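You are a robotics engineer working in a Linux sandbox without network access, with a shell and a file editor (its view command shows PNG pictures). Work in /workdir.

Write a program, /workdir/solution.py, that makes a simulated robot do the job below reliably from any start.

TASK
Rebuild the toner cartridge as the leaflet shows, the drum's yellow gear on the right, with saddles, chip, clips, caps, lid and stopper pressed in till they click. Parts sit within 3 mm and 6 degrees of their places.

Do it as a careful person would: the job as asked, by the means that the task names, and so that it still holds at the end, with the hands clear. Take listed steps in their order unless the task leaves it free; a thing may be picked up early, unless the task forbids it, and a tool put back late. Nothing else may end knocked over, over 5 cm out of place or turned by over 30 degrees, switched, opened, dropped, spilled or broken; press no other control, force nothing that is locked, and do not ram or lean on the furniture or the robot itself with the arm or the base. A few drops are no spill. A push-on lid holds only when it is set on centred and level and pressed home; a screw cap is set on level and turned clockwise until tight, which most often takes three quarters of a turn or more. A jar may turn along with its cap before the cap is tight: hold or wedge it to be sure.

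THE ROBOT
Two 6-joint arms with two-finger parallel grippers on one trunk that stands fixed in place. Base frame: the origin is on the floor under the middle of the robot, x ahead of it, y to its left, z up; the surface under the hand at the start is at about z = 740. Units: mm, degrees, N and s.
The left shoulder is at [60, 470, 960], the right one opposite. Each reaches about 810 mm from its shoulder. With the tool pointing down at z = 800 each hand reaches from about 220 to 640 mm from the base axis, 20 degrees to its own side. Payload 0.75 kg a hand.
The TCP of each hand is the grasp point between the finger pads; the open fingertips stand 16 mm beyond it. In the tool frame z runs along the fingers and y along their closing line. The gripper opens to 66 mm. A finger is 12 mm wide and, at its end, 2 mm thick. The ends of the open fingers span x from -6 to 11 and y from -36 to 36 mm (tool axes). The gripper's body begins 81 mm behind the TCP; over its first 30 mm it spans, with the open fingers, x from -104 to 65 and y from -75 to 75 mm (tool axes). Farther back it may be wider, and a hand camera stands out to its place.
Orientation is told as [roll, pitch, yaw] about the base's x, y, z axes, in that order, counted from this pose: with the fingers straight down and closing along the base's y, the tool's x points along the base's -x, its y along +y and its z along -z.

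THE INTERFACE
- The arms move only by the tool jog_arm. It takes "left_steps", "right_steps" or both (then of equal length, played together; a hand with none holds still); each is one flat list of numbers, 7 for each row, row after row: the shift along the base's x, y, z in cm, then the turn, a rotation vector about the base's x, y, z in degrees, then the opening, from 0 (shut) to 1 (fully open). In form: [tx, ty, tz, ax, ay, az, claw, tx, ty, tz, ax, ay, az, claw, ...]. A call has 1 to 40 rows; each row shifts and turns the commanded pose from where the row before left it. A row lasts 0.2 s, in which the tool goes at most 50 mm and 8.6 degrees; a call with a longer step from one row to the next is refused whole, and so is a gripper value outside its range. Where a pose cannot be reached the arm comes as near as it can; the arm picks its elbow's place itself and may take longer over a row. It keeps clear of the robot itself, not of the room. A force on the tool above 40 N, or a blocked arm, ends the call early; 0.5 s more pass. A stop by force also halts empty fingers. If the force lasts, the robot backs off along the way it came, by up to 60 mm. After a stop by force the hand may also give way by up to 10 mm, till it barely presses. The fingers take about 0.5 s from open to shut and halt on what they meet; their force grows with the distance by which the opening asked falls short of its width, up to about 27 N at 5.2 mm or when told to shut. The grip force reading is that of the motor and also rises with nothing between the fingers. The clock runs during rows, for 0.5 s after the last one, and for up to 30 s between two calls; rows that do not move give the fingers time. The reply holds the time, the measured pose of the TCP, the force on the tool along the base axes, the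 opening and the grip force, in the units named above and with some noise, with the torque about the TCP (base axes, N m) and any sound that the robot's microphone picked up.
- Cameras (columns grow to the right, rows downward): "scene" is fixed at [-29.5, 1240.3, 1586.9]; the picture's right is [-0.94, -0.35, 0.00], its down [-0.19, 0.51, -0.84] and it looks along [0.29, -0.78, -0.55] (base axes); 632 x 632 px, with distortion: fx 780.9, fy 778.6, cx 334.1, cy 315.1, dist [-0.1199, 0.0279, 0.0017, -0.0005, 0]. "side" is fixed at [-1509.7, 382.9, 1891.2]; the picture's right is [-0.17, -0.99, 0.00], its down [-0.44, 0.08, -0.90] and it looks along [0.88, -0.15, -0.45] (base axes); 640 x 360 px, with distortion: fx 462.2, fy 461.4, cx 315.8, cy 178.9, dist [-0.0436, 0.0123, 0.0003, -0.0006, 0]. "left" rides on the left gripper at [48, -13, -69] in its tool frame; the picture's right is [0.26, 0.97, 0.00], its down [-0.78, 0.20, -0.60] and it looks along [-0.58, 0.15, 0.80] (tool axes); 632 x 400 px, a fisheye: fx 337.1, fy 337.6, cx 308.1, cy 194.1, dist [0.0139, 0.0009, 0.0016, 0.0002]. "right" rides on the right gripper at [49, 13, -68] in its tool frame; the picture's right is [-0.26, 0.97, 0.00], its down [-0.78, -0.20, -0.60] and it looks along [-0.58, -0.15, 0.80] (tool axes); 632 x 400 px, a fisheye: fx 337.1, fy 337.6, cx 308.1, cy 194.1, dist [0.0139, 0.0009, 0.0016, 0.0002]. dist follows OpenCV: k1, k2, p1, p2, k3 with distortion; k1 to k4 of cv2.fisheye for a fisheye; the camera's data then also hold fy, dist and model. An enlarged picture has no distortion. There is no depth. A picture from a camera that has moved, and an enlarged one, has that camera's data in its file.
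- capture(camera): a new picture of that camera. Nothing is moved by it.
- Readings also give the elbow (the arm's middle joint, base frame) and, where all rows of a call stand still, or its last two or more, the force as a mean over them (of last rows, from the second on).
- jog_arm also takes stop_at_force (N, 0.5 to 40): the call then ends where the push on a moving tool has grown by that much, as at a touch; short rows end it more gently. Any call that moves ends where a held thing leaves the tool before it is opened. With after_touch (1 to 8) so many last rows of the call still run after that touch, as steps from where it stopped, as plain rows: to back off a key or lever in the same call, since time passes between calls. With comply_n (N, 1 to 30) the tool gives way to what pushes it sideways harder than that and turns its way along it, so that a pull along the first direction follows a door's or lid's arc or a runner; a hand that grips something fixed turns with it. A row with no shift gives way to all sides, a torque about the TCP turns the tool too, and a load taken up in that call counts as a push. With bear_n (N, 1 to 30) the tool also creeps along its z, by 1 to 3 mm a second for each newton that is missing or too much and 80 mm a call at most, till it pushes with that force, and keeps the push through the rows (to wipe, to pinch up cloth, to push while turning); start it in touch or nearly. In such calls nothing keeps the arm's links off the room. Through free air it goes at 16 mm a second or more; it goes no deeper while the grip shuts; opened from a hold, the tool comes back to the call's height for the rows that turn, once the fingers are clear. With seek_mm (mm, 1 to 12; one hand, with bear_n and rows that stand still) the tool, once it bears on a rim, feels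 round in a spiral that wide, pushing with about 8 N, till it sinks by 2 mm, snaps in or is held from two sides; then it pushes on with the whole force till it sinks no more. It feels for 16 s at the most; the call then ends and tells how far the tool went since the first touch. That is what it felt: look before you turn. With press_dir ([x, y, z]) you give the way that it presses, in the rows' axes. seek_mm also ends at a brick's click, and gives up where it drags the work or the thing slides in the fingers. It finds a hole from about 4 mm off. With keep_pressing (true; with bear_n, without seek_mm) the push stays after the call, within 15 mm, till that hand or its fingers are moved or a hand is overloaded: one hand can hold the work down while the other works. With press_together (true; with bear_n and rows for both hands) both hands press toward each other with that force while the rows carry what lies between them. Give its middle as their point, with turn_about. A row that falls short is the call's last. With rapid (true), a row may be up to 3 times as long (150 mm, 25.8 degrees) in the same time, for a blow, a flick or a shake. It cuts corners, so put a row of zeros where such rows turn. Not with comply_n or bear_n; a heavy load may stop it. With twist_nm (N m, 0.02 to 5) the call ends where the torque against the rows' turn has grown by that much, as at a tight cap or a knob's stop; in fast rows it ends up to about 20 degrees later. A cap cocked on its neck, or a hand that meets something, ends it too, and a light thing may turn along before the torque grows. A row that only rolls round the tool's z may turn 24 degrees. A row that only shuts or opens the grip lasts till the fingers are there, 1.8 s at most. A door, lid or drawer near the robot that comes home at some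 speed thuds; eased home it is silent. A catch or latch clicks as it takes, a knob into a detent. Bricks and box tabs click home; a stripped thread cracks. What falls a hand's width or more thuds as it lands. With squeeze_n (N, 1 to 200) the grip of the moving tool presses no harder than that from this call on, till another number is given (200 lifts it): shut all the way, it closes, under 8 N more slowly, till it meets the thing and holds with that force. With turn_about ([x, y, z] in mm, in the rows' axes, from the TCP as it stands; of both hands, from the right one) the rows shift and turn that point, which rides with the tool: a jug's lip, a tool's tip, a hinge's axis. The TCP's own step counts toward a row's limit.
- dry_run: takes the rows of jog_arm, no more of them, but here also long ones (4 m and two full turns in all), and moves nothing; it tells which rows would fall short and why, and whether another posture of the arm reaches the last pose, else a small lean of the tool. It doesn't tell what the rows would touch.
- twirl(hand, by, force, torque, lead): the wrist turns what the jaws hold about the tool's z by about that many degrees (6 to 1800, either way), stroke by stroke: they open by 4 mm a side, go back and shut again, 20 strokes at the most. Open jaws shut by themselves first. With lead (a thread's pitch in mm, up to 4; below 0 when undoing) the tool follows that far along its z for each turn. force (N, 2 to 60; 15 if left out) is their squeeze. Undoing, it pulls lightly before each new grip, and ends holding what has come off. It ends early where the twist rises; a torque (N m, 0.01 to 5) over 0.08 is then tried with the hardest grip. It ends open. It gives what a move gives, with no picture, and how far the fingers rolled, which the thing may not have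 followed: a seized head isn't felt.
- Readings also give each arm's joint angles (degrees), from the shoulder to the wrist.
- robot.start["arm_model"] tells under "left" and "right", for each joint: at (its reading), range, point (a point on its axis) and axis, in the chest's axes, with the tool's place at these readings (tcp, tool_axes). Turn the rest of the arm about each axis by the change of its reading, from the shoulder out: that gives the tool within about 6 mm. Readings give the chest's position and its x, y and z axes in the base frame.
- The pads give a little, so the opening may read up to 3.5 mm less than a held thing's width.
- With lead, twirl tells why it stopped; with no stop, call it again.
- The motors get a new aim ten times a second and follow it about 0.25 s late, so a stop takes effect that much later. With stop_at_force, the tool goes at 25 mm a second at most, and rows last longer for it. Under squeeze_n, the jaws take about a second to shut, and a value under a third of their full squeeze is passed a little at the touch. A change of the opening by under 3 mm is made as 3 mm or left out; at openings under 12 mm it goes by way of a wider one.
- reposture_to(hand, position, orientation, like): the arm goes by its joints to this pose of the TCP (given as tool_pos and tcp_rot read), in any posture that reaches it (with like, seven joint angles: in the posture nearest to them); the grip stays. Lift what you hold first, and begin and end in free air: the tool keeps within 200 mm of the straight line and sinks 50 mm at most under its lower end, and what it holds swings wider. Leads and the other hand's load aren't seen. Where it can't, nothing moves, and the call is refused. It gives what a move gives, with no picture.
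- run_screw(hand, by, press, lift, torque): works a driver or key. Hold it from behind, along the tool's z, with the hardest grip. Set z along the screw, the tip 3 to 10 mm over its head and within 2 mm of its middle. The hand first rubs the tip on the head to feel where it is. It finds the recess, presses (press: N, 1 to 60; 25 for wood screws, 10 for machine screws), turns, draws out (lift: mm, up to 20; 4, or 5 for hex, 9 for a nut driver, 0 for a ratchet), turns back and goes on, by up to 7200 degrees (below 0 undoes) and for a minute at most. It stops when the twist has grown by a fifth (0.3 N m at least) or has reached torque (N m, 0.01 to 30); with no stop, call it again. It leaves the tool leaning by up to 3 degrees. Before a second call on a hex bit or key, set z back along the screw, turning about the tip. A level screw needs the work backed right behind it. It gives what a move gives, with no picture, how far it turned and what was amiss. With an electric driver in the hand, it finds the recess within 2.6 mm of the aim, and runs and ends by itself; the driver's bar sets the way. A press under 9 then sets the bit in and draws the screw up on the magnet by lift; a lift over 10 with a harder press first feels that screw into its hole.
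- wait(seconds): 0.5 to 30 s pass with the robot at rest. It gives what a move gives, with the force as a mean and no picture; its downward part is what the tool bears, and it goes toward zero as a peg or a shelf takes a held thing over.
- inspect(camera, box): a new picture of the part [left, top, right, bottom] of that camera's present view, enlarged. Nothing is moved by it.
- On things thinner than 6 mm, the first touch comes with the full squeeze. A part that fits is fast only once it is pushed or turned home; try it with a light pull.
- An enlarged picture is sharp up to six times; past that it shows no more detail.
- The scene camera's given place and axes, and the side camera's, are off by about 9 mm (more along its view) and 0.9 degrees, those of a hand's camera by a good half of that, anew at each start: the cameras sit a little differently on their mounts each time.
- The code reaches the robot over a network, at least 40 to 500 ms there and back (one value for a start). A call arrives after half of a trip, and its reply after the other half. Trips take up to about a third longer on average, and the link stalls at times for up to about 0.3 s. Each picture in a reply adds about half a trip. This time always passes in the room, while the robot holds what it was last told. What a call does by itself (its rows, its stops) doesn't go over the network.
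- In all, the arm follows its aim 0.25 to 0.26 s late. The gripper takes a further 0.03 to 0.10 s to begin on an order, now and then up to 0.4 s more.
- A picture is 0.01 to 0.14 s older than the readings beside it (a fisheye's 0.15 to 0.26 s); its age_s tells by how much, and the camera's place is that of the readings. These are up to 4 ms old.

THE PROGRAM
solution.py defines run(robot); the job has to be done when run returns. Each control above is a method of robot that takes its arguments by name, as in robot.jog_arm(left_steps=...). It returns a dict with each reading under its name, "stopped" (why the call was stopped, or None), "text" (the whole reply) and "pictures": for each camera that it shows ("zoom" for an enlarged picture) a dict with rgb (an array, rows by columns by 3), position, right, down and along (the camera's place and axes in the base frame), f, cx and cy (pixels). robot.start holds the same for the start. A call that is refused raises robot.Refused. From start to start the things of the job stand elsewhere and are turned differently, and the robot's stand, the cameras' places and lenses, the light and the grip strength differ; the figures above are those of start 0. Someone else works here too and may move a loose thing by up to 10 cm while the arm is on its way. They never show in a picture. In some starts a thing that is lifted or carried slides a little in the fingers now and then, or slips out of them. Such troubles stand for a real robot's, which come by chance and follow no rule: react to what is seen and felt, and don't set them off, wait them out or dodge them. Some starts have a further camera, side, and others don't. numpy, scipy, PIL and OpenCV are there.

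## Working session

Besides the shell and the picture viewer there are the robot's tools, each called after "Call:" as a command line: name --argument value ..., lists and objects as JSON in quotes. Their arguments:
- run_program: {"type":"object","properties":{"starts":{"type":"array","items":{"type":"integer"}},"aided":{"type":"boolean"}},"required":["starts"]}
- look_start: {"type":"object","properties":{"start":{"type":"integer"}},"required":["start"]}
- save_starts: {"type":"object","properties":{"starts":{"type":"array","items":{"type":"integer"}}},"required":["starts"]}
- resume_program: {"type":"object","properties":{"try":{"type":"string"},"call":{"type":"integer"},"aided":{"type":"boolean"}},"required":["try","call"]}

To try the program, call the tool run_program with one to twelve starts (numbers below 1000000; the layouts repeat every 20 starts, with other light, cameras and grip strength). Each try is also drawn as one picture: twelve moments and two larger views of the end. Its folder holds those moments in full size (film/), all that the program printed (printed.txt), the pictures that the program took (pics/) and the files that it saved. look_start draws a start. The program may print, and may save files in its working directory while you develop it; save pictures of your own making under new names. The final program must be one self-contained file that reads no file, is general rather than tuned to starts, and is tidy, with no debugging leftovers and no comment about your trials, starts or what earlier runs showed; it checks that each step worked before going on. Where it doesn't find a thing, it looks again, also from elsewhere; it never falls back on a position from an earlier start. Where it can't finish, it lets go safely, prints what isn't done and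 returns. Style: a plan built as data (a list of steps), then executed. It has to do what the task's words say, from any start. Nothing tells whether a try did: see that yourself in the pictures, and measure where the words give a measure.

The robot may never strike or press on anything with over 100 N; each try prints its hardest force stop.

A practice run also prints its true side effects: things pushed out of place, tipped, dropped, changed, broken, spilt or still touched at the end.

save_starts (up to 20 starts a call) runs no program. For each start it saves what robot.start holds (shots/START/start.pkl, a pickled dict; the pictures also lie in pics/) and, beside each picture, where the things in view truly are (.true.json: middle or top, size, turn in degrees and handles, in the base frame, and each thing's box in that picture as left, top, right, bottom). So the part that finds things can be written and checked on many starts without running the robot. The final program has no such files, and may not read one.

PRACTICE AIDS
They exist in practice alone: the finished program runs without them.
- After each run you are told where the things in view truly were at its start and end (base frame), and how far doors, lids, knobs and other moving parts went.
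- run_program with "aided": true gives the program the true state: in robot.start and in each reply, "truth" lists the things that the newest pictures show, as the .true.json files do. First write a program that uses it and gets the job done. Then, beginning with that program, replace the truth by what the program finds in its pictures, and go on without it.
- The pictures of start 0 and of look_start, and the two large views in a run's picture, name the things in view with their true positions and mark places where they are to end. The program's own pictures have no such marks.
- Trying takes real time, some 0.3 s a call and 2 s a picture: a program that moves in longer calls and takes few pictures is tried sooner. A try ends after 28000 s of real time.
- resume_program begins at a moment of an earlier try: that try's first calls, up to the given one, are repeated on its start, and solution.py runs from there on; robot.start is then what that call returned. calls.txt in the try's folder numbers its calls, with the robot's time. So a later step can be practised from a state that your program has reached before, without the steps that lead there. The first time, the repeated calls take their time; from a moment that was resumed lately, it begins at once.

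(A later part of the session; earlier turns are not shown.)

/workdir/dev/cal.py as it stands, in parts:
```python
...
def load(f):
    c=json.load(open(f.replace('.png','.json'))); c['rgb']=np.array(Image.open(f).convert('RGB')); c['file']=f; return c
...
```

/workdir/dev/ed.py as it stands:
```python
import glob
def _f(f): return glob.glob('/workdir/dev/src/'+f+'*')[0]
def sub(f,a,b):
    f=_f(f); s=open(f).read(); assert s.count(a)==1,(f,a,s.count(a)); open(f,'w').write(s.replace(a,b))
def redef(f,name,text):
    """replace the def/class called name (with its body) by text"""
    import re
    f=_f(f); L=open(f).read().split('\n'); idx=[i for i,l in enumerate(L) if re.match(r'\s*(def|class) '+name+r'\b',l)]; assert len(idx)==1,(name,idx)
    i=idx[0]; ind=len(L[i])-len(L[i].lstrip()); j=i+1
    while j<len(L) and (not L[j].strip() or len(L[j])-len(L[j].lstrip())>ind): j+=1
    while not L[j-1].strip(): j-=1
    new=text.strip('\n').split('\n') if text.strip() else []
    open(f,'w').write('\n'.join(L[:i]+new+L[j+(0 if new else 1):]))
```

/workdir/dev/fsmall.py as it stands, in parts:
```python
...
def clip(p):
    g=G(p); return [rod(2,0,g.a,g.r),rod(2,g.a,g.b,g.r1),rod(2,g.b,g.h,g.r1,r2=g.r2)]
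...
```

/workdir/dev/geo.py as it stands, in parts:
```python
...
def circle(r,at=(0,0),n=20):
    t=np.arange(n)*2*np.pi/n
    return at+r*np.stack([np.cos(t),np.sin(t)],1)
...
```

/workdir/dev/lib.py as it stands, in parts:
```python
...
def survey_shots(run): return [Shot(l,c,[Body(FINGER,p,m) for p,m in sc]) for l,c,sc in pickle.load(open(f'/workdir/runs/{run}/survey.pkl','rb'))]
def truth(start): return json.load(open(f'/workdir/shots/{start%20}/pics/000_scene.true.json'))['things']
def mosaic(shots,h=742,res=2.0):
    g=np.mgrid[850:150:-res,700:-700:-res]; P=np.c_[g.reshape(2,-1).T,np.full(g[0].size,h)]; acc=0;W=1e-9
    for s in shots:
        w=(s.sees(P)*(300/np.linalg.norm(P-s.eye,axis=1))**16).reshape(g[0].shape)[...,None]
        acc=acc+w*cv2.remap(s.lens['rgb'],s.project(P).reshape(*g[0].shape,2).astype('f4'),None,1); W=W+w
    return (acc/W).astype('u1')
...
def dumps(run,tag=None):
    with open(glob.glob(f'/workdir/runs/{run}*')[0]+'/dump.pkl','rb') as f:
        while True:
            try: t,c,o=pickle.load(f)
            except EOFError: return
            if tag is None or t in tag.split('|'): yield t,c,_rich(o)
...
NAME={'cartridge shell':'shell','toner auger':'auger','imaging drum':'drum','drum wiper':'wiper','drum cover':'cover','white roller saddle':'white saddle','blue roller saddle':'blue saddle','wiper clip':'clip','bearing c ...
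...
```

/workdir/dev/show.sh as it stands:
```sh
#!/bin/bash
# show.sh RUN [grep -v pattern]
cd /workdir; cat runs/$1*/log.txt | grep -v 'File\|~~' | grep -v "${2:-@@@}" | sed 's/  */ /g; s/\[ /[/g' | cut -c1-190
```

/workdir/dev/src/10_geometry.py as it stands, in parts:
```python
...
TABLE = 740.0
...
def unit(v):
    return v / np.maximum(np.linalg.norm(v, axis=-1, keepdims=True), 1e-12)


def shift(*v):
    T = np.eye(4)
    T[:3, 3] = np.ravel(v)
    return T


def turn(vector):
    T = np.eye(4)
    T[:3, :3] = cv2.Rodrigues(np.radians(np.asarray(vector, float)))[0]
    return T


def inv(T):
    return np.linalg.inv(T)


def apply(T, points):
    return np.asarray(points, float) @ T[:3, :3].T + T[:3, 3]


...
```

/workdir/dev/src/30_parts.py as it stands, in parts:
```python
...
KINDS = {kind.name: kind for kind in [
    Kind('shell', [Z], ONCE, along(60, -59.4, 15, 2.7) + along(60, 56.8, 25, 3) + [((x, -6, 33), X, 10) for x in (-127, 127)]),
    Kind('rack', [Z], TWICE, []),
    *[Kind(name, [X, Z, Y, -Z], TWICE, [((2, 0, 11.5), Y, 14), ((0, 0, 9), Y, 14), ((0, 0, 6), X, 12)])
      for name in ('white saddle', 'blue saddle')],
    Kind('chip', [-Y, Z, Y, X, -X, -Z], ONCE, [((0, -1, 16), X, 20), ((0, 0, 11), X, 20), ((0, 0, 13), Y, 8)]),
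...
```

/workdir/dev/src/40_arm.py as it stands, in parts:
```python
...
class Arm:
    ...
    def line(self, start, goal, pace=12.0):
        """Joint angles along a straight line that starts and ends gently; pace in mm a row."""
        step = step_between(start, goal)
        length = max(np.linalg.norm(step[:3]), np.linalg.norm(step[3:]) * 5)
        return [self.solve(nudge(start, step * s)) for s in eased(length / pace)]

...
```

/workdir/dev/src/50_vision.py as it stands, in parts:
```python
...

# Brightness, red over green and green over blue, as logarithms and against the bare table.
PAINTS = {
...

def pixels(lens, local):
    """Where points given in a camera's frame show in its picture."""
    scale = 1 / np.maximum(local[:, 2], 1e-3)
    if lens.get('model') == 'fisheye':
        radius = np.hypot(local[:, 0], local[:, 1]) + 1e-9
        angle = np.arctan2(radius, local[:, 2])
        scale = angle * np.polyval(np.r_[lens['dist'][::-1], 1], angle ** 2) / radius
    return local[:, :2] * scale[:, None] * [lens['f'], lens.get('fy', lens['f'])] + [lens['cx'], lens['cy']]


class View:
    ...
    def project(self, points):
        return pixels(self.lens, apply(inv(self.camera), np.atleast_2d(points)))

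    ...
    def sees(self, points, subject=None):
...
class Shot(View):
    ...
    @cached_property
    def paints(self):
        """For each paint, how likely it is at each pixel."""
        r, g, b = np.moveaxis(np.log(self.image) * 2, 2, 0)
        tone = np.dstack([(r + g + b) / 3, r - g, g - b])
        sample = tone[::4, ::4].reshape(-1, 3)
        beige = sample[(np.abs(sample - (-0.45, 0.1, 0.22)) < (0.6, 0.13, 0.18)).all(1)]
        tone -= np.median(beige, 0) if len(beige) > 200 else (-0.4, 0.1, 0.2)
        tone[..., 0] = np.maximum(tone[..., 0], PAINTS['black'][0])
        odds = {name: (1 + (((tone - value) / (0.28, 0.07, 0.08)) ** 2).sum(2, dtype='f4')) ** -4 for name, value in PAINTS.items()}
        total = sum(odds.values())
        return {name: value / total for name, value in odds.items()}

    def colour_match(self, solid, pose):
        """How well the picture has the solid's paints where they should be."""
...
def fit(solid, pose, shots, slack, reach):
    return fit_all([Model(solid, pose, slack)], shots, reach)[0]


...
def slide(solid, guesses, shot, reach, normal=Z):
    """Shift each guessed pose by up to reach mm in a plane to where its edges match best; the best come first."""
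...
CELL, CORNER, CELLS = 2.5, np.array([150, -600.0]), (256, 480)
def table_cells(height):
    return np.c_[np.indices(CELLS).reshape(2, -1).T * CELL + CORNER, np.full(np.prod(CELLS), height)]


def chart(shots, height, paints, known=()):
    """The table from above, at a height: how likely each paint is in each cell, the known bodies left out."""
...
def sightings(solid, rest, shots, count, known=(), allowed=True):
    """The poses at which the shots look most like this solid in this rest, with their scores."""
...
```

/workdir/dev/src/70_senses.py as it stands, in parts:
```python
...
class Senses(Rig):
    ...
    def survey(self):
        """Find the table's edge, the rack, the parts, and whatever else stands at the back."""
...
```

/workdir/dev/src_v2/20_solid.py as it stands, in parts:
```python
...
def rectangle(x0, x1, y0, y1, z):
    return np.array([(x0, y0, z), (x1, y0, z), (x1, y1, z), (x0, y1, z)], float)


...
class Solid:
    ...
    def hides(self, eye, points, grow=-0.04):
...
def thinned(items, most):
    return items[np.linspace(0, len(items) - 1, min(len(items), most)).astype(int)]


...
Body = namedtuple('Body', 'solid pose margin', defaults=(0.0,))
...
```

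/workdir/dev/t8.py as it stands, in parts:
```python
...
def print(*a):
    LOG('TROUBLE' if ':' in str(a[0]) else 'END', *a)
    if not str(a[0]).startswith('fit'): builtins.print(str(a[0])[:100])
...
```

View /workdir/dev/m.png

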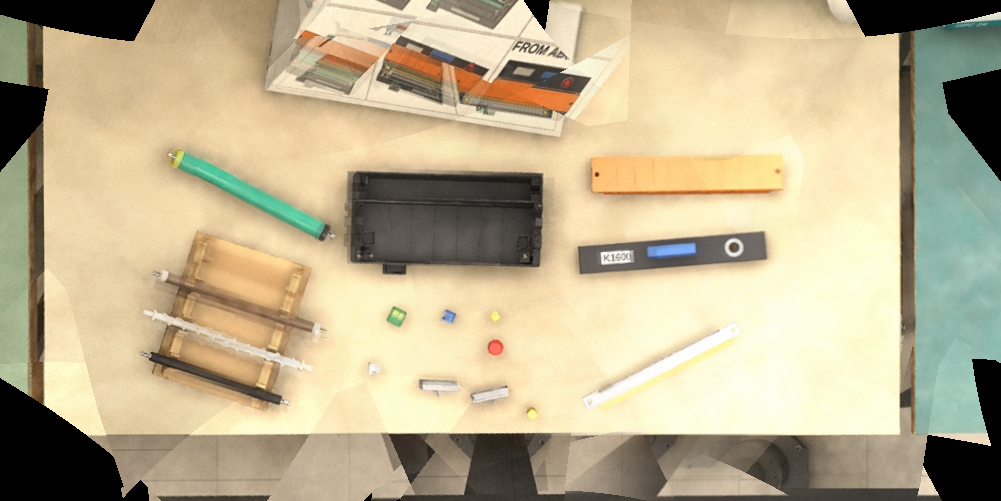

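```bash
cd /workdir; export OMP_NUM_THREADS=1 OPENBLAS_NUM_THREADS=1; ls runs/02[0-3]*/*.pkl | head -30; cat dev/paints.py | head -40; cat > dev/t_a.py <<'EOF'
exec(open('/workdir/dev/lib.py').read())
for run in ['036_start40','036_start41','036_start42','036_start43','023_start16','023_start22','023_start34']:
    try: shots=next(dumps(run,'survey'))[2]
    except Exception as e: print(run,e); continue
    T={t['name']:t for t in truth(int(run.split('start')[1]))}
    for hand in (0,-1):
      out=[]
      for name,off in (('drum cover',(0,0,5)),('drum cover',(0,0,-5)),('imaging drum',(0,0,12)),('hopper stopper',(0,0,10)),('white roller saddle',(0,0,6))):
        p=np.array(T[name]['middle'],float)+off
        if off[2]<0: p=np.array([470,-50,740.]) if run[-2:]!='41' else np.array([300,-220,740.])
        ss=[s for s in (shots[:len(shots)//2] if hand==0 else shots[len(shots)//2+1:]) if s.sees(p[None])[0]]
        if not ss: out.append(None); continue
        s=min(ss,key=lambda s:np.linalg.norm(s.eye-p)); u,v=s.project(p)[0].round().astype(int)
        out.append(s.lens['rgb'][v-1:v+2,u-1:u+2].reshape(-1,3).mean(0).round().astype(int).tolist())
      print(run,out)
EOF
python3 dev/t_a.py
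```

```text
runs/020_start20/survey.pkl
runs/020_start27/survey.pkl
runs/020_start30/survey.pkl
runs/020_start31/survey.pkl
runs/020_start34/survey.pkl
runs/020_start38/survey.pkl
runs/021_start22/dump.pkl
runs/021_start34/dump.pkl
runs/021_start38/dump.pkl
runs/022_start16/dump.pkl
runs/022_start16/state0066.pkl
runs/022_start16/state0140.pkl
runs/023_start16/dump.pkl
runs/023_start16/state0073.pkl
runs/023_start16/state0142.pkl
runs/023_start16/state0199.pkl
runs/023_start16/state0257.pkl
runs/023_start22/dump.pkl
runs/023_start22/state0072.pkl
runs/023_start22/state0146.pkl
runs/023_start34/dump.pkl
runs/023_start34/state0086.pkl
runs/023_start34/state0155.pkl
exec(open('/workdir/dev/lib.py').read())
NAME={'cartridge shell':'shell','toner auger':'auger','imaging drum':'drum','drum wiper':'wiper','drum cover':'cover','white roller saddle':'white saddle','blue roller saddle':'blue saddle','wiper clip':'clip','bearing cap':'cap','counter chip':'chip','hopper lid':'lid','hopper stopper':'stopper'}
def tone(sh):
    r,g,b=np.moveaxis(np.log(sh.image)*2,2,0); t=np.dstack([(r+g+b)/3,r-g,g-b]); s=t[::4,::4].reshape(-1,3)
    be=s[(np.abs(s[:,1]-0.12)<0.16)&(np.abs(s[:,2]-0.24)<0.22)&(s[:,0]>-1.2)]; m=np.median(be,0); return t-m,m
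acc={}
if __name__=='__main__':
  for st in (20,27,30,34,38,31):
    shots=survey_shots(f'020_start{st}'); tn=[tone(s) for s in shots]; print(st,np.array([m for _,m in tn]).round(2).tolist()[::2])
    for t in truth(st):
        k=KINDS[NAME.get(t['name'],t['name'])]; c=np.array(t['centre']); S=k.solid
        rest=k.rests[0] if k.long or t['tilt']==0 and k.name in('clip','stopper') or t['tilt']==90 else k.rests[1]
        if k.rolls and c[2]>760: rest=shift(0,0,16)@rest
        for sh,(T,_) in zip(shots,tn):
            if not sh.sees(c[None])[0] or np.linalg.norm(sh.eye-c)>430: continue
            G=[shift(c[0],c[1],0)@turn(Z*(t['yaw']+a))@rest for a in ((0,180) if k.long else (0,90,180,270))]
            P=slide(S,G,sh,9)
            if not P: continue
            pose,f=max((fit(S,p,[sh],(5,5,.5,.3,.3,3),2) for p in P[:2]),key=lambda r:r[1]+sh.colour_match(S,r[0]))
            if f<0.55: continue
            eye=apply(inv(pose),sh.eye); i=np.flatnonzero(((unit(eye-S.skin)*S.normals).sum(1)>0.6)); i=thinned(i,600); i=i[~S.hides(eye,S.skin[i])]; W=apply(pose,S.skin[i]); ok=sh.sees(W); i=i[ok]; u,v=sh.project(W[ok]).round().astype(int).T
            for p in set(S.paints[i])-{None}:
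                m=S.paints[i]==p
                if m.sum()>8: acc.setdefault((p,k.name),[]).append(np.median(T[v[m],u[m]],0))
    a=[t for t in truth(st) if t['name']=='toner auger'][0]; W=apply(shift(a['centre'][:2]+[746])@turn(Z*a['yaw']),[(x,y,0) for x in range(-50,50,10) for y in (-26,26)])
    for sh,(T,_) in zip(shots,tn):
        ok=sh.sees(W)
        if ok.sum()>10: u,v=sh.project(W[ok]).round().astype(int).T; acc.setdefault(('wood',''),[]).append(np.median(T[v,u],0))
        W2=np.array([(200,y,740.) for y in range(-500,500,20) if abs(y)>200]); ok=sh.sees(W2)
        if ok.sum()>5: u,v=sh.project(W2[ok]).round().astype(int).T; acc.setdefault(('floor',''),[]).append(np.median(T[v,u],0))
  for k in sorted(acc): a=np.array(acc[k]); print(k,len(a),np.median(a,0),np.percentile(a,10,axis=0),np.percentile(a,90,axis=0))Traceback (most recent call last):
  File "/workdir/dev/t_a.py", line 9, in <module>
    p=np.array(T[name]['middle'],float)+off
               ~~~~~~~^^^^^^^^^^
KeyError: 'middle'
```

```bash
cd /workdir; export OMP_NUM_THREADS=1 OPENBLAS_NUM_THREADS=1; sed -i "s/\['middle'\]/['centre']/" dev/t_a.py; python3 dev/t_a.py; cat > dev/t_b.py <<'EOF'
exec(open('/workdir/dev/lib.py').read())
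for s in range(20):
    st=pickle.load(open(f'/workdir/shots/{s}/start.pkl','rb'))
    print(s,[np.percentile(st['pictures'][h]['rgb'][50:200,200:430].reshape(-1,3),70,axis=0).astype(int).tolist() for h in('left','right')])
EOF
python3 dev/t_b.py
```

```text
036_start40 [[253, 198, 124], [206, 182, 145], [87, 199, 159], [254, 122, 102], [229, 221, 205]]
036_start40 [[254, 215, 136], [225, 202, 162], None, None, None]
036_start41 [None, None, [98, 176, 142], [216, 113, 91], [207, 181, 143]]
036_start41 [[243, 151, 66], [222, 212, 177], [84, 160, 130], [179, 87, 75], None]
036_start42 [[232, 143, 64], [251, 221, 173], [134, 195, 160], [223, 177, 147], [255, 255, 249]]
036_start42 [[247, 163, 90], [217, 199, 161], [75, 167, 134], [167, 68, 54], [225, 227, 226]]
036_start43 [[225, 130, 45], [169, 151, 121], [61, 149, 118], None, [249, 247, 238]]
036_start43 [[243, 141, 46], [153, 138, 109], None, [225, 81, 66], [255, 255, 241]]
023_start16 [[235, 128, 42], [50, 46, 40], [59, 142, 104], [218, 84, 65], [254, 250, 221]]
023_start16 [[232, 139, 62], [66, 63, 61], None, [230, 100, 84], None]
023_start22 [[250, 209, 150], [252, 244, 213], [134, 227, 188], None, None]
023_start22 [[255, 210, 127], [245, 244, 210], [125, 214, 180], [249, 214, 179], [231, 233, 221]]
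023_start34 [None, [249, 223, 182], [118, 189, 160], [242, 119, 103], [184, 172, 148]]
023_start34 [[255, 165, 78], [211, 187, 147], None, [250, 115, 96], None]
0 [[213, 191, 156], [232, 206, 167]]
1 [[178, 156, 115], [185, 166, 126]]
2 [[159, 158, 139], [199, 187, 165]]
3 [[208, 185, 148], [198, 178, 143]]
4 [[230, 214, 176], [225, 189, 145]]
5 [[150, 129, 100], [174, 155, 129]]
6 [[175, 162, 127], [203, 178, 139]]
7 [[160, 145, 106], [201, 174, 135]]
8 [[230, 213, 172], [181, 159, 127]]
9 [[167, 150, 118], [203, 184, 148]]
10 [[207, 182, 144], [180, 161, 127]]
11 [[191, 168, 132], [158, 149, 120]]
12 [[228, 207, 173], [240, 226, 196]]
13 [[243, 225, 187], [212, 190, 156]]
14 [[167, 152, 129], [161, 146, 120]]
15 [[199, 182, 151], [209, 203, 168]]
16 [[173, 148, 107], [198, 175, 142]]
17 [[223, 215, 188], [201, 185, 164]]
18 [[199, 186, 160], [205, 201, 176]]
19 [[213, 194, 164], [248, 236, 206]]
```

```bash
cd /workdir; export OMP_NUM_THREADS=1 OPENBLAS_NUM_THREADS=1; cat >> dev/lib.py <<'EOF'
def surveys():
    for d in sorted(glob.glob('/workdir/runs/*')):
        run=d.split('/')[-1]; st=int(run.split('start')[1])
        if _o.path.exists(d+'/survey.pkl'): yield run,st,survey_shots(run)
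        elif _o.path.exists(d+'/dump.pkl') and (run[:3] in('021','023') or run>'035'):
            x=next(dumps(run,'survey'),None)
            if x: yield run,st,x[2]
def true_rest(t):
    k=KINDS[NAME.get(t['name'],t['name'])]; c=t['centre']
    rest=k.rests[0] if k.long or t['tilt']==0 and k.name in('clip','stopper') or t['tilt']==90 else k.rests[1]
    return k,(shift(0,0,16)@rest if k.rolls and c[2]>760 else rest)
EOF
cat > dev/paints2.py <<'EOF'
exec(open('/workdir/dev/lib.py').read())
rows=[]
for run,st,shots in surveys():
    for t in truth(st):
        if t['name'] not in NAME and t['name'] not in KINDS: continue
        k,rest=true_rest(t); c=np.array(t['centre']); S=k.solid
        for sh in shots:
            if not sh.sees(c[None])[0] or np.linalg.norm(sh.eye-c)>430: continue
            G=[shift(c[0],c[1],0)@turn(Z*(t['yaw']+a))@rest for a in ((0,180) if k.long else (0,90,180,270))]
            P=slide(S,G,sh,7)
            if not P: continue
            pose,f=max((fit(S,p,[sh],(5,5,.5,.3,.3,3),2) for p in P[:2]),key=lambda r:r[1]+sh.colour_match(S,r[0]))
            if f<0.5: continue
            rgb=sh.lens['rgb']
            ring=apply(pose,S.middle)[:2]+np.random.default_rng(0).uniform(-1,1,(400,2))*(S.radius*.6+45); ring=np.c_[ring,np.full(400,740.)]; ring=ring[sh.sees(ring)&(ring[:,0]>270)]
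            if len(ring)<50: continue
            u,v=sh.project(ring).round().astype(int).T; px=rgb[v,u].astype(float); px=px[px.sum(1)>=np.median(px.sum(1))]; bg=np.median(px,0)
            eye=apply(inv(pose),sh.eye); i=np.flatnonzero(((unit(eye-S.skin)*S.normals).sum(1)>0.6)&(S.normals@pose[2,:3]>.6)); i=thinned(i,600)
            if not len(i): continue
            i=i[~S.hides(eye,S.skin[i])]; W=apply(pose,S.skin[i]); ok=sh.sees(W); i=i[ok]; u,v=sh.project(W[ok]).round().astype(int).T
            for p in set(S.paints[i])-{None}:
                m=S.paints[i]==p
                if m.sum()>8: rows.append((run,k.name,p,bg,np.median(rgb[v[m],u[m]],0)))
    print(run,len(rows),flush=True)
pickle.dump(rows,open('/workdir/dev/paints.pkl','wb'))
EOF
time python3 dev/paints2.py; cat dev/plot.py
```

```text
019_start16 45
020_start20 87
020_start27 123
020_start30 171
020_start31 217
020_start34 255
020_start38 295
021_start22 350
021_start34 409
021_start38 478
023_start16 546
023_start22 593
023_start34 654
036_start40 720
036_start41 789
036_start42 846
036_start43 895
import numpy as np,cv2
def plot(panels,cols=3,W=500,H=330,out='/workdir/dev/m.png'):
    ims=[]
    for title,series in panels:
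        im=np.full((H,W,3),255,'u1'); A=np.concatenate([np.asarray(s) for s in series]); lo,hi=A.min(0),A.max(0)+1e-9
        f=lambda s:((np.asarray(s)-lo)/(hi-lo)*[W-30,-(H-40)]+[15,H-15]).astype(int)
        for s,c in zip(series,[(200,0,0),(0,0,220),(0,150,0),(0,0,0),(200,0,200)]):
            cv2.polylines(im,[f(s)],False,c,1,cv2.LINE_AA)
            for p in f(s): cv2.circle(im,tuple(map(int,p)),2,c,-1)
        cv2.putText(im,f'{title} x[{lo[0]:.2f},{hi[0]:.2f}] y[{lo[1]:.2f},{hi[1]:.2f}]',(5,15),0,0.45,(0,0,0)); ims.append(im)
    while len(ims)%cols: ims.append(ims[0]*0)
    cv2.imwrite(out,np.concatenate([np.concatenate(ims[k:k+cols],1) for k in range(0,len(ims),cols)]))
real	0m52.756s
user	0m52.460s
sys	0m0.272s
```

```bash
cd /workdir; export OMP_NUM_THREADS=1 OPENBLAS_NUM_THREADS=1; cat > dev/t_a.py <<'EOF'
import pickle,numpy as np,cv2
rows=pickle.load(open('/workdir/dev/paints.pkl','rb'))
keys=[('cover','orange'),('white saddle','white'),('cap','grey'),('wiper','grey'),('clip','yellow'),('chip','green'),('stopper','red'),('drum','teal'),('blue saddle','blue'),('developer roller','brown'),('lid','black'),('auger','white')]
ims=[]
for k in keys:
    im=np.full((300,330,3),255,'u1')
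    cv2.line(im,(0,300-100),(330-20,300-255-20),(200,200,200))
    for r in rows:
        if r[1:3]==k:
            for c,col in enumerate([(0,0,255),(0,160,0),(255,0,0)]):
                cv2.circle(im,(int((r[3][1]-100)*2),int(285-r[4][c])),2,col,-1)
    cv2.putText(im,str(k),(5,15),0,.45,(0,0,0)); cv2.rectangle(im,(0,30),(310,285),(0,0,0)); ims.append(im)
cv2.imwrite('/workdir/dev/m.png',np.concatenate([np.concatenate(ims[k:k+4],1) for k in (0,4,8)]))
EOF
python3 dev/t_a.py
```

```text
(no output)
```

View /workdir/dev/m.png

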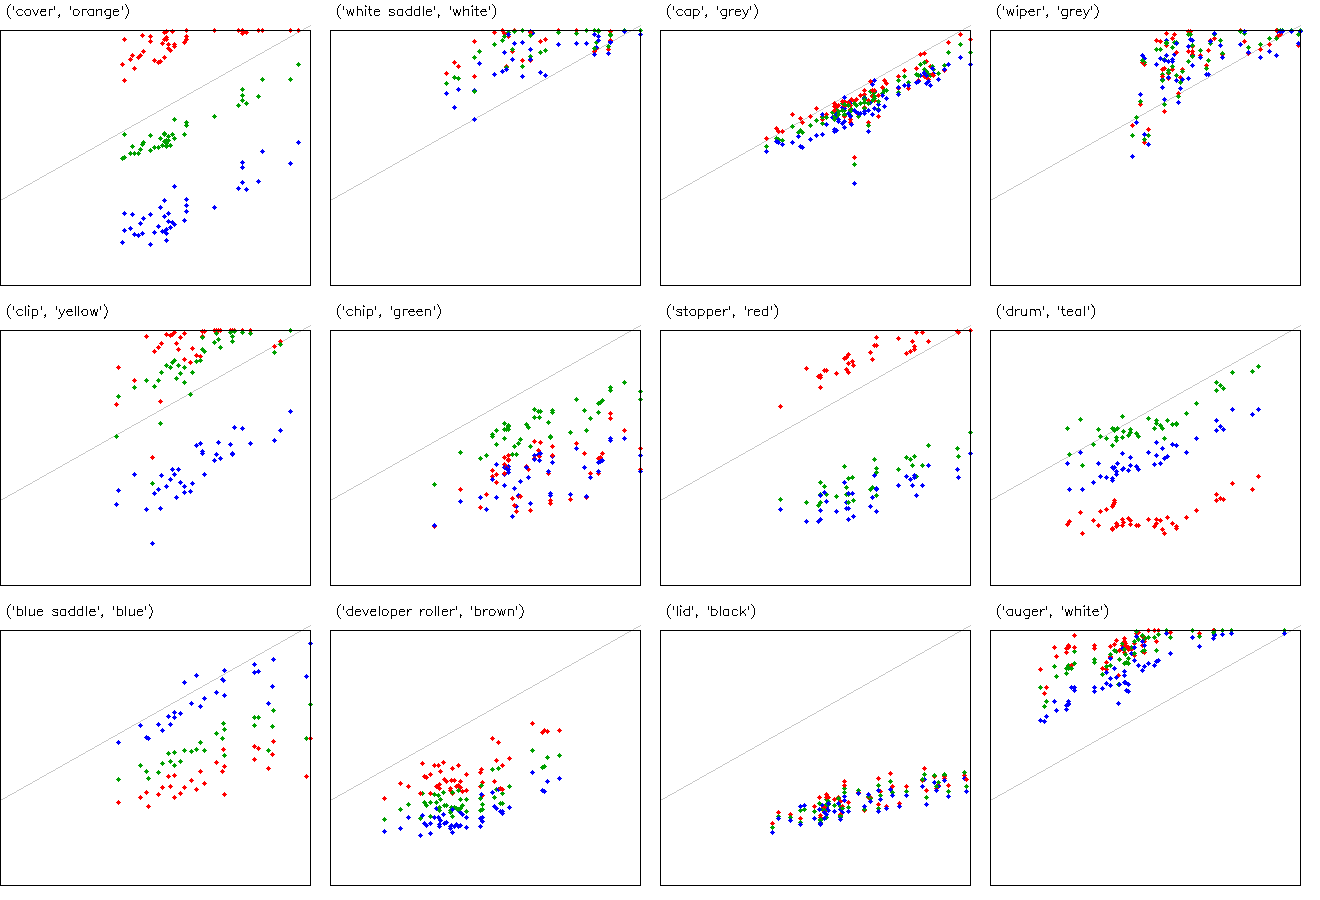

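```bash
cd /workdir; export OMP_NUM_THREADS=1 OPENBLAS_NUM_THREADS=1; cat > dev/t_a.py <<'EOF'
import pickle,numpy as np,cv2
np.set_printoptions(precision=2,suppress=True,linewidth=200)
rows=pickle.load(open('/workdir/dev/paints.pkl','rb'))
for k in sorted({r[1:3] for r in rows}):
    A=np.array([np.r_[r[3],r[4]] for r in rows if r[1:3]==k]); 
    s=''
    for lo,hi in ((0,140),(140,165),(165,185),(185,256)):
        m=(A[:,2]>=lo)&(A[:,2]<hi)
        s+=' | '+(('%d '%m.sum())+str(np.median(A[m,3:],0).astype(int))+'/'+str(np.median(A[m,:3],0).astype(int)) if m.any() else '')
    print(k[0][:9],k[1],s)
EOF
python3 dev/t_a.py
```

```text
auger white  | 33 [238 222 197]/[184 158 120] | 19 [249 248 237]/[195 177 151] | 4 [255 255 251]/[244 214 173] | 1 [255 255 252]/[254 247 208]
blue sadd blue  | 4 [ 88 110 147]/[198 173 134] | 9 [ 99 124 169]/[210 187 148] | 9 [114 147 204]/[231 211 173] | 7 [131 158 212]/[255 236 194]
cap grey  | 9 [163 153 143]/[193 166 132] | 25 [180 174 166]/[212 191 154] | 23 [189 187 183]/[222 205 172] | 19 [211 214 209]/[242 233 197]
charge ro black  | 10 [49 43 35]/[174 142  98] | 21 [57 52 48]/[210 188 152] | 15 [60 57 58]/[223 202 174] | 7 [75 70 62]/[253 244 204]
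chip green  | 3 [ 91 130  76]/[193 165 126] | 18 [115 155 109]/[213 188 153] | 16 [119 165 116]/[231 209 172] | 10 [130 185 124]/[251 238 202]
chip yellow  | 3 [201 177  78]/[193 165 126] | 9 [227 228 139]/[211 187 153] | 12 [220 222 143]/[233 210 175] | 9 [240 248 160]/[250 240 205]
clip yellow  | 4 [211 193  87]/[182 163 131] | 18 [237 212 100]/[209 187 154] | 13 [255 248 132]/[235 210 173] | 3 [243 241 154]/[244 240 205]
cover orange  | 8 [239 138  53]/[196 169 134] | 23 [241 145  62]/[203 183 148] | 7 [254 182  97]/[233 221 177] | 4 [255 206 128]/[254 238 194]
developer brown  | 36 [104  80  61]/[181 159 122] | 11 [125  99  79]/[212 186 154] | 3 [97 82 74]/[195 186 166] | 
developer white  | 32 [247 236 213]/[181 158 121] | 11 [255 253 250]/[212 186 154] | 3 [252 254 250]/[195 186 166] | 
drum black  | 19 [65 68 58]/[187 163 125] | 5 [70 75 66]/[214 185 143] | 7 [65 90 86]/[201 193 172] | 1 [88 93 82]/[255 234 186]
drum teal  | 25 [ 63 152 117]/[187 162 124] | 8 [ 66 164 131]/[210 184 146] | 11 [ 85 195 155]/[219 213 171] | 1 [109 219 176]/[255 234 186]
drum yellow  | 15 [229 183  69]/[186 161 120] |  | 6 [234 199  87]/[199 192 169] | 
lid black  | 5 [71 68 65]/[201 165 133] | 23 [79 77 75]/[208 183 152] | 10 [90 89 88]/[229 209 171] | 13 [105 103  99]/[247 238 202]
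lid blue  | 5 [ 94 122 172]/[201 165 133] | 23 [ 93 127 187]/[208 183 152] | 10 [107 146 213]/[229 209 171] | 13 [127 173 243]/[247 238 202]
lid white  | 3 [221 223 223]/[201 170 137] | 19 [238 235 228]/[204 183 149] | 7 [238 245 245]/[221 205 171] | 7 [255 255 253]/[247 237 200]
shell black  | 2 [61 58 57]/[179 159 133] | 9 [71 67 63]/[213 191 155] |  | 1 [82 77 72]/[253 235 186]
stopper red  | 2 [198  84  69]/[186 166 131] | 15 [215  91  77]/[208 192 158] | 8 [243 111  93]/[233 208 172] | 10 [243 129 108]/[236 229 192]
white sad white  | 6 [221 207 193]/[191 168 133] | 10 [242 240 225]/[212 191 156] | 7 [253 252 242]/[228 205 173] | 12 [255 254 244]/[254 236 198]
wiper amber  | 1 [218 155  72]/[200 171 130] | 24 [226 179 110]/[206 187 156] | 14 [242 195 119]/[222 206 169] | 14 [253 239 166]/[254 245 209]
wiper grey  | 1 [160 150 129]/[200 171 130] | 24 [216 218 207]/[206 187 156] | 14 [236 237 228]/[222 206 169] | 14 [252 255 254]/[254 245 209]
```

```bash
cd /workdir; export OMP_NUM_THREADS=1 OPENBLAS_NUM_THREADS=1; cat > dev/rank.py <<'EOF'
exec(open('/workdir/dev/lib.py').read())
cells=table_cells(TABLE+2)
for run,st,shots in surveys():
    if len(sys.argv)>1 and int(run[:3])<int(sys.argv[1]): continue
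    T=[t for t in truth(st) if t['name'] in NAME or t['name'] in KINDS]
    def body(t):
        k,rest=true_rest(t); c=t['centre']; return Body(k.solid,shift(c[0],c[1],0)@turn(Z*t['yaw'])@rest)
    view=chart(shots,TABLE,['table','shade']); bare=np.median(view['table'][:80,60:-60],axis=1); edge=CORNER[0]+CELL*(3+np.argmax(np.cumsum(0.4-bare)))
    sx=[t for t in T if t['name']=='cartridge shell'][0]['centre'][0]
    s='%s e%d '%(run[:3]+'_'+str(st),edge)
    for name in ['cover','wiper','lid','auger','drum','developer roller','charge roller','chip','white saddle','blue saddle','stopper','cap','clip']:
        k=KINDS[name]; mine=[np.array(t['centre'][:2]) for t in T if NAME.get(t['name'],t['name'])==name]
        known=[body(t) for t in T if (n:=NAME.get(t['name'],t['name']))!=name and (n=='shell' or KINDS[n].long and not k.long)]
        allowed=(cells[:,0]>edge)&(cells[:,0]<(760 if k.long else sx+110))&(np.abs(cells[:,1])<580)
        C=sorted([c for rest in k.rests[:2] for c in sightings(k.solid,rest,shots,5,known,allowed.reshape(CELLS))],key=lambda c:-c[0])
        good=[[np.linalg.norm(apply(p,k.solid.middle)[:2]-m)<(25 if k.long else 14) for m in mine] for _,p in C]
        tr=min(max([c[0] for c,g in zip(C,good) if g[i]],default=0) for i in range(len(mine))); fa=max([c[0] for c,g in zip(C,good) if not any(g)],default=0)
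        s+=' %s%02d/%02d%s'%(name[:3],tr*99,max(fa,0)*99,'!' if tr<fa+.03 else ' ')
    print(s,flush=True)
EOF
python3 dev/rank.py > dev/r0.txt &
cp -r dev/src /tmp/src_old; sleep 5
cat > /tmp/e1.py <<'EOF'
exec(open('/workdir/dev/ed.py').read())
s=open(_f('50')).read(); a=s.index('# Brightness, red over'); b=s.index('def pixels(')
s=s[:a]+'''# How each paint looks in a light of middling strength.
PAINTS = {
    'table': (208, 186, 152), 'shade': (156, 138, 110), 'floor': (135, 122, 106), 'wood': (197, 160, 114),
    'black': (74, 70, 67), 'white': (255, 248, 235), 'grey': (188, 183, 175), 'blue': (95, 124, 174),
    'green': (90, 135, 92), 'teal': (66, 166, 133), 'yellow': (235, 208, 100), 'amber': (226, 179, 110),
    'orange': (245, 147, 63), 'red': (213, 90, 76), 'brown': (120, 96, 77),
}


def tone(rgb):
    """Brightness, red over green and green over blue, as logarithms."""
    return np.log(rgb + 3).astype('f4') @ np.array([(1 / 3, 1, 0), (1 / 3, -1, 1), (1 / 3, 0, -1)], 'f4')


def exposed(paint, light):
    """How a paint comes out in a picture: what is too bright washes out."""
    rgb = light * PAINTS[paint]
    return np.minimum(rgb + (255 - rgb) * np.clip(rgb.max(-1, keepdims=True) / 232 - 1.1, 0, 1), 255)


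def lighting(rgb):
    """The light's strength and colour over a picture, judged by the bare table in it."""
    level, cast = rgb[..., 2:] / PAINTS['table'][2], np.ones(3)
    for tolerance in (0.15, 0.08, 0.05):
        bare = (np.abs(tone(rgb) - tone(exposed('table', level * cast)))[..., 1:] < tolerance).all(2) & (level[..., 0] > 0.55)
        plain = bare & (rgb.max(2) < 250)
        if plain.sum() > 60:
            cast = np.median((rgb / level.clip(0.1))[plain], 0) / PAINTS['table']
    usual = np.median(level[bare]) if bare.sum() > 60 else 1.0
    weight, total = (cv2.GaussianBlur(bare * values, (0, 0), 4) for values in (1.0, level[..., 0] - usual))
    return (usual + total / (weight + 0.05))[..., None] * cast


'''+s[b:]
open(_f('50'),'w').write(s)
redef('50','paints','''
    def paints(self):
        """For each paint, how likely it is at each pixel."""
        rgb, size = self.image ** 2 * 255, tuple(self.size)
        light, seen, odds = lighting(cv2.resize(rgb, None, fx=1 / 8, fy=1 / 8, interpolation=cv2.INTER_AREA)), tone(rgb), {}
        for name in PAINTS:
            off = seen - cv2.resize(tone(exposed(name, light)), size)
            off[..., 0] *= name != 'black' or off[..., 0] > 0
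            odds[name] = (1 + off ** 2 @ np.array((0.28, 0.07, 0.08), 'f4') ** -2) ** -4
        total = sum(odds.values())
        return {name: value / total for name, value in odds.items()}
''')
EOF
python3 /tmp/e1.py; time python3 dev/rank.py > dev/r1.txt; wait; cat dev/r0.txt; echo; cat dev/r1.txt
```

```text
019_16 e197  cov78/57  wip68/54  lid73/33  aug76/65  dru64/37  dev82/39  cha66/85! chi51/25  whi80/07  blu92/00  sto87/05  cap86/28  cli64/24 
020_20 e247  cov77/60  wip54/41  lid67/33  aug71/64  dru73/31  dev72/36  cha75/75! chi43/15  whi47/23  blu87/02  sto86/00  cap77/28  cli17/30!
020_27 e250  cov86/58  wip53/50  lid71/32  aug71/61  dru48/35  dev75/39  cha69/69! chi52/24  whi81/48  blu84/07  sto93/00  cap81/24  cli52/61!
020_30 e245  cov58/59! wip48/42  lid64/30  aug63/60  dru73/31  dev64/33  cha70/69! chi57/26  whi72/19  blu89/14  sto95/02  cap78/30  cli63/36 
020_31 e245  cov57/45  wip42/33  lid67/32  aug66/60  dru68/32  dev70/36  cha72/68  chi36/12  whi52/39  blu87/05  sto93/00  cap81/25  cli25/12 
020_34 e297  cov60/86! wip46/34  lid62/29  aug68/62  dru53/41  dev61/49  cha74/67  chi47/23  whi00/65! blu88/02  sto88/01  cap80/24  cli64/11 
020_38 e292  cov81/75  wip45/39  lid76/35  aug68/60  dru68/32  dev63/40  cha82/74  chi45/23  whi80/35  blu87/00  sto93/00  cap75/23  cli72/24 
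021_22 e250  cov56/53  wip28/27! lid62/30  aug33/31! dru67/29  dev64/42  cha61/67! chi41/16  whi32/25  blu88/18  sto87/01  cap80/25  cli16/14!
021_34 e297  cov95/66  wip27/21  lid71/33  aug64/70! dru73/34  dev68/42  cha78/71  chi48/26  whi62/18  blu94/05  sto90/03  cap75/25  cli51/19 
021_38 e292  cov94/64  wip46/34  lid77/33  aug67/62  dru64/32  dev67/43  cha85/73  chi78/28  whi75/18  blu84/00  sto95/00  cap77/23  cli71/72!
023_16 e195  cov93/63  wip63/48  lid73/33  aug79/67  dru77/31  dev70/37  cha73/79! chi61/26  whi85/07  blu93/00  sto87/03  cap85/31  cli62/55 
023_22 e255  cov37/42! wip32/32! lid57/32  aug33/45! dru59/29  dev60/42  cha60/71! chi38/12  whi00/35! blu91/17  sto89/00  cap81/29  cli06/15!
023_34 e297  cov91/63  wip45/36  lid70/32  aug66/64! dru77/32  dev73/41  cha79/70  chi49/22  whi52/16  blu85/02  sto86/00  cap79/25  cli53/24 
036_40 e247  cov00/44! wip34/28  lid62/31  aug32/38! dru79/32  dev66/44  cha69/72! chi54/12  whi20/32! blu90/04  sto92/00  cap79/30  cli22/25!
036_41 e207  cov91/61  wip38/27  lid71/33  aug77/68  dru77/30  dev74/38  cha69/70! chi41/24  whi00/77! blu94/10  sto92/00  cap80/25  cli44/03 
036_42 e250  cov80/61  wip35/29  lid62/29  aug52/53! dru69/32  dev75/41  cha71/68! chi37/16  whi45/27  blu88/07  sto90/04  cap79/31  cli29/10 
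036_43 e295  cov95/65  wip40/31  lid75/34  aug83/68  dru67/32  dev77/40  cha79/70  chi47/23  whi80/17  blu91/10  sto90/00  cap80/27  cli67/05 

019_16 e197  cov66/48  wip64/52  lid77/32  aug73/63  dru59/30  dev81/40  cha76/83! chi52/28  whi74/14  blu91/00  sto87/05  cap83/26  cli75/29 
020_20 e247  cov66/49  wip50/38  lid68/32  aug67/60  dru70/29  dev71/38  cha82/71  chi41/21  whi56/11  blu85/02  sto86/00  cap76/27  cli26/31!
020_27 e250  cov70/52  wip50/47  lid70/32  aug68/57  dru45/34  dev74/39  cha78/68  chi56/30  whi72/48  blu83/07  sto94/00  cap78/24  cli76/63 
020_30 e245  cov48/65! wip45/43! lid69/31  aug62/71! dru68/29  dev64/34  cha79/67  chi59/31  whi75/21  blu89/14  sto95/02  cap74/30  cli82/38 
020_31 e245  cov85/64  wip43/32  lid69/31  aug51/68! dru66/29  dev70/36  cha79/65  chi36/18  whi59/47  blu86/05  sto94/00  cap78/23  cli36/12 
020_34 e297  cov60/85! wip49/36  lid64/28  aug66/60  dru50/39  dev60/49  cha79/67  chi50/27  whi00/32! blu87/02  sto88/03  cap81/24  cli81/14 
020_38 e292  cov81/75  wip52/41  lid75/34  aug57/50  dru65/30  dev63/39  cha84/73  chi47/28  whi73/17  blu86/00  sto93/00  cap78/24  cli85/28 
021_22 e165  cov61/52  wip36/31  lid62/27  aug58/66! dru67/27  dev72/31  cha71/64  chi40/16  whi56/34  blu87/17  sto88/01  cap67/26  cli26/20 
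021_34 e297  cov93/65  wip36/28  lid73/33  aug56/76! dru70/33  dev69/41  cha89/67  chi49/25  whi10/19! blu94/04  sto91/03  cap81/26  cli75/19 
021_38 e292  cov94/65  wip47/34  lid77/33  aug60/67! dru60/29  dev66/40  cha86/69  chi78/33  whi77/15  blu83/00  sto96/00  cap78/24  cli85/75 
023_16 e195  cov90/63  wip57/42  lid76/33  aug74/64  dru70/29  dev73/39  cha84/79  chi64/30  whi71/07  blu93/00  sto87/03  cap82/30  cli71/66 
023_22 e252  cov54/51  wip29/29! lid58/30  aug56/57! dru61/26  dev63/40  cha75/65  chi38/13  whi54/32  blu90/17  sto90/00  cap71/53  cli13/08 
023_34 e297  cov90/61  wip54/35  lid74/33  aug63/56  dru75/32  dev73/40  cha87/68  chi53/28  whi22/14  blu83/02  sto87/00  cap78/24  cli74/30 
036_40 e247  cov36/41! wip41/31  lid69/33  aug59/50  dru75/30  dev70/41  cha79/77! chi59/20  whi53/35  blu89/03  sto93/02  cap72/29  cli37/46!
036_41 e205  cov84/59  wip47/34  lid74/32  aug75/66  dru74/29  dev75/38  cha79/68  chi41/27  whi00/69! blu93/09  sto93/00  cap81/25  cli74/05 
036_42 e250  cov75/58  wip33/27  lid64/30  aug74/69  dru68/29  dev81/40  cha79/63  chi41/19  whi57/22  blu85/07  sto90/04  cap79/31  cli47/26 
036_43 e295  cov96/65  wip50/38  lid77/33  aug78/64  dru65/32  dev76/41  cha87/69  chi47/28  whi75/15  blu91/09  sto91/00  cap78/26  cli80/08 
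real	2m25.542s
user	2m24.155s
sys	0m0.354s
```

```bash
cd /workdir; export OMP_NUM_THREADS=1 OPENBLAS_NUM_THREADS=1; cat > dev/t_a.py <<'EOF'
exec(open('/workdir/dev/lib.py').read())
ims=[]
for run,st,shots in surveys():
    view=chart(shots,TABLE,['table','shade']); bare=np.median(view['table'][:80,60:-60],axis=1)
    ys=np.arange(-400,401,20.); xs=np.arange(160,340,2.); P=np.array([(x,y,TABLE) for x in xs for y in ys]); G=[]
    for s in shots:
        ok=s.sees(P).reshape(len(xs),-1); im=cv2.remap(s.image,s.project(P).reshape(len(xs),-1,2).astype('f4'),None,1)
        G.append(np.where(ok[2:]&ok[:-2],np.linalg.norm(im[2:]-im[:-2],axis=2),np.nan))
    g=np.nanmedian(np.concatenate(G,1),1); k=g.argmax(); far=np.abs(np.arange(len(g))-k)>5
    print(run,CORNER[0]+CELL*(3+np.argmax(np.cumsum(0.4-bare))),xs[k+1],round(g[k],3),round(g[far].max(),3))
    if run in('021_start22','036_start41'): ims.append(mosaic(shots,res=1.6))
Image.fromarray(np.concatenate(ims)).save('/workdir/dev/m.png')
EOF
python3 dev/t_a.py; grep -a 'white saddle' runs/036_start41/log.txt | cut -c1-170 | head -30
```

```text
019_start16 197.5 188.0 0.245 0.015
020_start20 247.5 242.0 0.257 0.048
020_start27 250.0 242.0 0.139 0.013
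020_start30 245.0 236.0 0.222 0.012
020_start31 245.0 238.0 0.286 0.065
020_start34 297.5 294.0 0.067 0.018
020_start38 292.5 286.0 0.259 0.016
021_start22 165.0 244.0 0.176 0.019
021_start34 297.5 290.0 0.102 0.032
021_start38 292.5 286.0 0.381 0.024
023_start16 195.0 188.0 0.131 0.03
023_start22 252.5 248.0 0.126 0.025
023_start34 297.5 292.0 0.158 0.019
036_start40 247.5 242.0 0.226 0.015
036_start41 205.0 194.0 0.035 0.025
036_start42 250.0 246.0 0.115 0.014
036_start43 295.0 288.0 0.343 0.012
[129] candidate white saddle 0.79 [287.5 182.5 747.5]
[131]   recognise white saddle 0.86 0.98 [292.77 182.13 745.97] [ 1. -0.  0.] 170 [0.86 0.85 0.85 0.55 0.52 0.52]
[280] STEP 3 fit the white saddle
[282] plan white saddle 5.48 L(286,186,up0)15°w14=0.1 L(247,111,up0)15°w14=0.2 R(247,111,up0)53°w14=2.5 R(379,111,up2)38°w14=1.1
[284]   recognise white saddle 0.92 0.97 [293.17 182.72 746.03] [1. 0. 0.] 104 [0.92 0.92]
[284]   take white saddle left 26 [ 0.45  0.65  0.05 -0.02  0.01  0.44]
[290]     in hand white saddle 0.76 [-0.36  0.14  0.16  0.71 -7.09 -1.69] 13.2
[292]     in hand white saddle 0.72 [-0.1   0.05  0.24 -0.05 -0.26 -0.06] 13.2
[298] plan white saddle 3.53 R(247,113,up0)53°w14=2.4 R(379,111,up2)38°w14=1.1
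[303]   recognise white saddle 0.45 0.0 [249.62 113.51 746.28] [ 1. -0. -0.] -144 [0.45 0.39]
[303] TROUBLE fit the white saddle: the white saddle is not where it was
[306] STEP 3 fit the white saddle
[318] candidate white saddle 0.73 [247.5 112.5 747.5]
[321]   recognise white saddle 0.78 0.98 [249.63 106.65 745.99] [ 1. -0.  0.] 126 [0.78 0.78 0.78 0.5  0.45 0.44]
[321] plan white saddle 4.23 R(246,113,up0)45°w14=1.5 R(379,111,up2)45°w14=2.7
[326]   recognise white saddle 0.64 0.49 [249.24 110.35 746.14] [ 1.  0. -0.] 8 [0.64 0.44]
[326]   take white saddle right 26 [-0.1   3.82  0.15  0.01  0.01  1.02]
[331]     in hand white saddle 0.84 [ 0.39 -0.36 -1.33  0.12  0.91  0.23] 13.2
[334]     in hand white saddle 0.72 [ 0.38  0.25 -0.62 -0.65 -0.67 -0.16] 13.2
[339]     in hand white saddle 0.71 [ 0.26 -0.09 -0.7  -0.11  0.18  0.51] 13.2
```

View /workdir/dev/m.png

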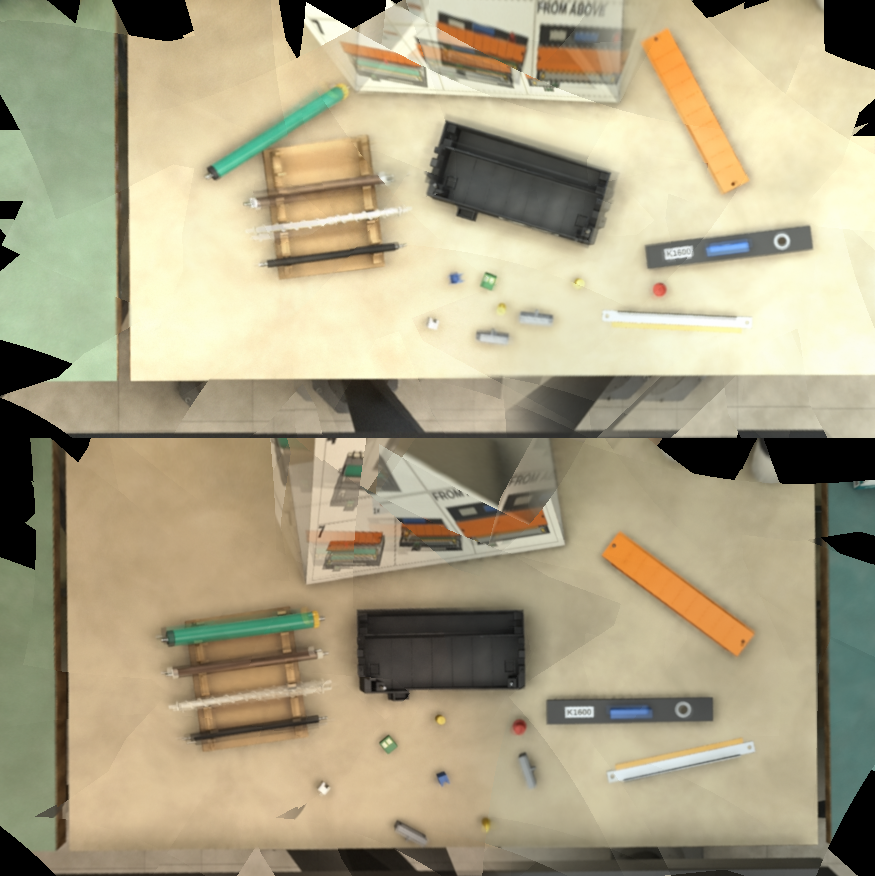

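```bash
cd /workdir; dev/show.sh 036_start41 'fits' | awk -F'[][]' '$2>=326 && $2<=400' 
```

```text
[326] recognise white saddle 0.64 0.49 [249.24 110.35 746.14] [1. 0. -0.] 8 [0.64 0.44]
[326] take white saddle right 26 [-0.1 3.82 0.15 0.01 0.01 1.02]
[327] approach 1 0.49
[328] close in -1.04 [-0.51 0.64 -0.68]
[329] gripped 13.2 14 [0.09 1.33 -0.47 -0.02 0.08 0.03]
[331] in hand white saddle 0.84 [0.39 -0.36 -1.33 0.12 0.91 0.23] 13.2
[334] shell [-0.2 0.63 1.45 0.22 -0.1 -0.48]
[334] in hand white saddle 0.72 [0.38 0.25 -0.62 -0.65 -0.67 -0.16] 13.2
[334] joint 0.68 0.73 [-0.01 0.44 1.66 0.23 -0.11 -0.34]
[337] observer True
[339] shell [0.59 -0.24 -0.01 0.09 0. 0.37] [-0.22 -1.32 -0.98 -0.17 -0.02 0.29]
[339] in hand white saddle 0.71 [0.26 -0.09 -0.7 -0.11 0.18 0.51] 13.2
[339] joint 0.67 0.73 [0.65 -0.23 -0.05 0.13 0.02 0.42]
[342] approach 3 0.68
[343] down (0, 0) [0.37 0.27 3.95 0.37 0.27 3.95]
[344] press 4 [-0.37 -0.15 -1.96] [-2.2 -3.1 3.1] 13.2
[345] press 8 [-0.22 -0.12 -2.47] [-4.2 -6. 10.5] 13.2
[346] press 12 [-0.07 0.04 -2.62] [-0.8 -2. 14.6] 13.2
[347] press 16 [-0.09 0.05 -2.52] [-3. -4.6 17.3] 13.2
[348] SAID ['heard: snap']
[348] press 20 [-0.13 -0.16 -3.23] [-0.8 -0.9 20. ] 13.2
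[349] pressed True [0.43 0.16 0.3 0.43 0.16 0.3 ]
[352] STATE 4
[352] STEP 4 fit the blue saddle
[353] SAID ['heard: pop']
[354] find shell 0.25 [5.83 -13.37 0.15 -4.8 1.34 1.76]
[376] find shell 0.55 [-6.99 -6.31 0.2 0.1 0.05 0.55]
[376] workplace [412.41 -36.31 740. ] [412.41 -36.31 740. ]
[376] plan blue saddle 5.73 R(315,-5,up0)0°w14=0.1 R(258,-207,up0)0°w14=0.2 R(258,-207,up0)52°w14=2.4 R(385,-144,up2)38°w14=1.5
[379] recognise blue saddle 0.94 1.0 [306.9 -6.14 745.96] [1. -0. -0.] 152 [0.94 0.93]
[379] take blue saddle right 26 [-1.78 2.41 0.08 -0.01 -0.02 -0.09]
[380] approach 1 0.63
[382] close in 0.03 [-0.53 1.05 0.03]
[383] gripped 13.2 14 [-0.17 1.23 -0.76 0.2 -0.37 0.13]
[385] in hand blue saddle 0.86 [0.46 -0.26 -0.5 0.08 0.62 0.64] 13.2
[389] in hand blue saddle 0.98 [0.04 0.01 0.1 0.26 -1.33 -0.02] 13.2
[390] approach 1 0.91
[391] close in 0.43 [-0.64 -0.62 0.43]
[394] workplace [412.41 -36.31 740. ] [412.41 -36.31 740. ]
[394] plan blue saddle 3.77 R(257,-207,up0)52°w14=2.2 R(385,-144,up2)38°w14=1.5
[397] recognise blue saddle 0.85 0.98 [263.07 -209.19 746.53] [1. -0. 0.] -120 [0.85 0.85]
[397] take blue saddle right 26 [-1.75 1.54 0.53 0.02 -0.01 0.65]
[398] approach 1 0.82
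[399] close in 1.0 [1.85 -0.5 -0.84]
[400] gripped 13.2 14 [1.29 -0.4 -1.02 -0.11 -0.11 -0.13]
```

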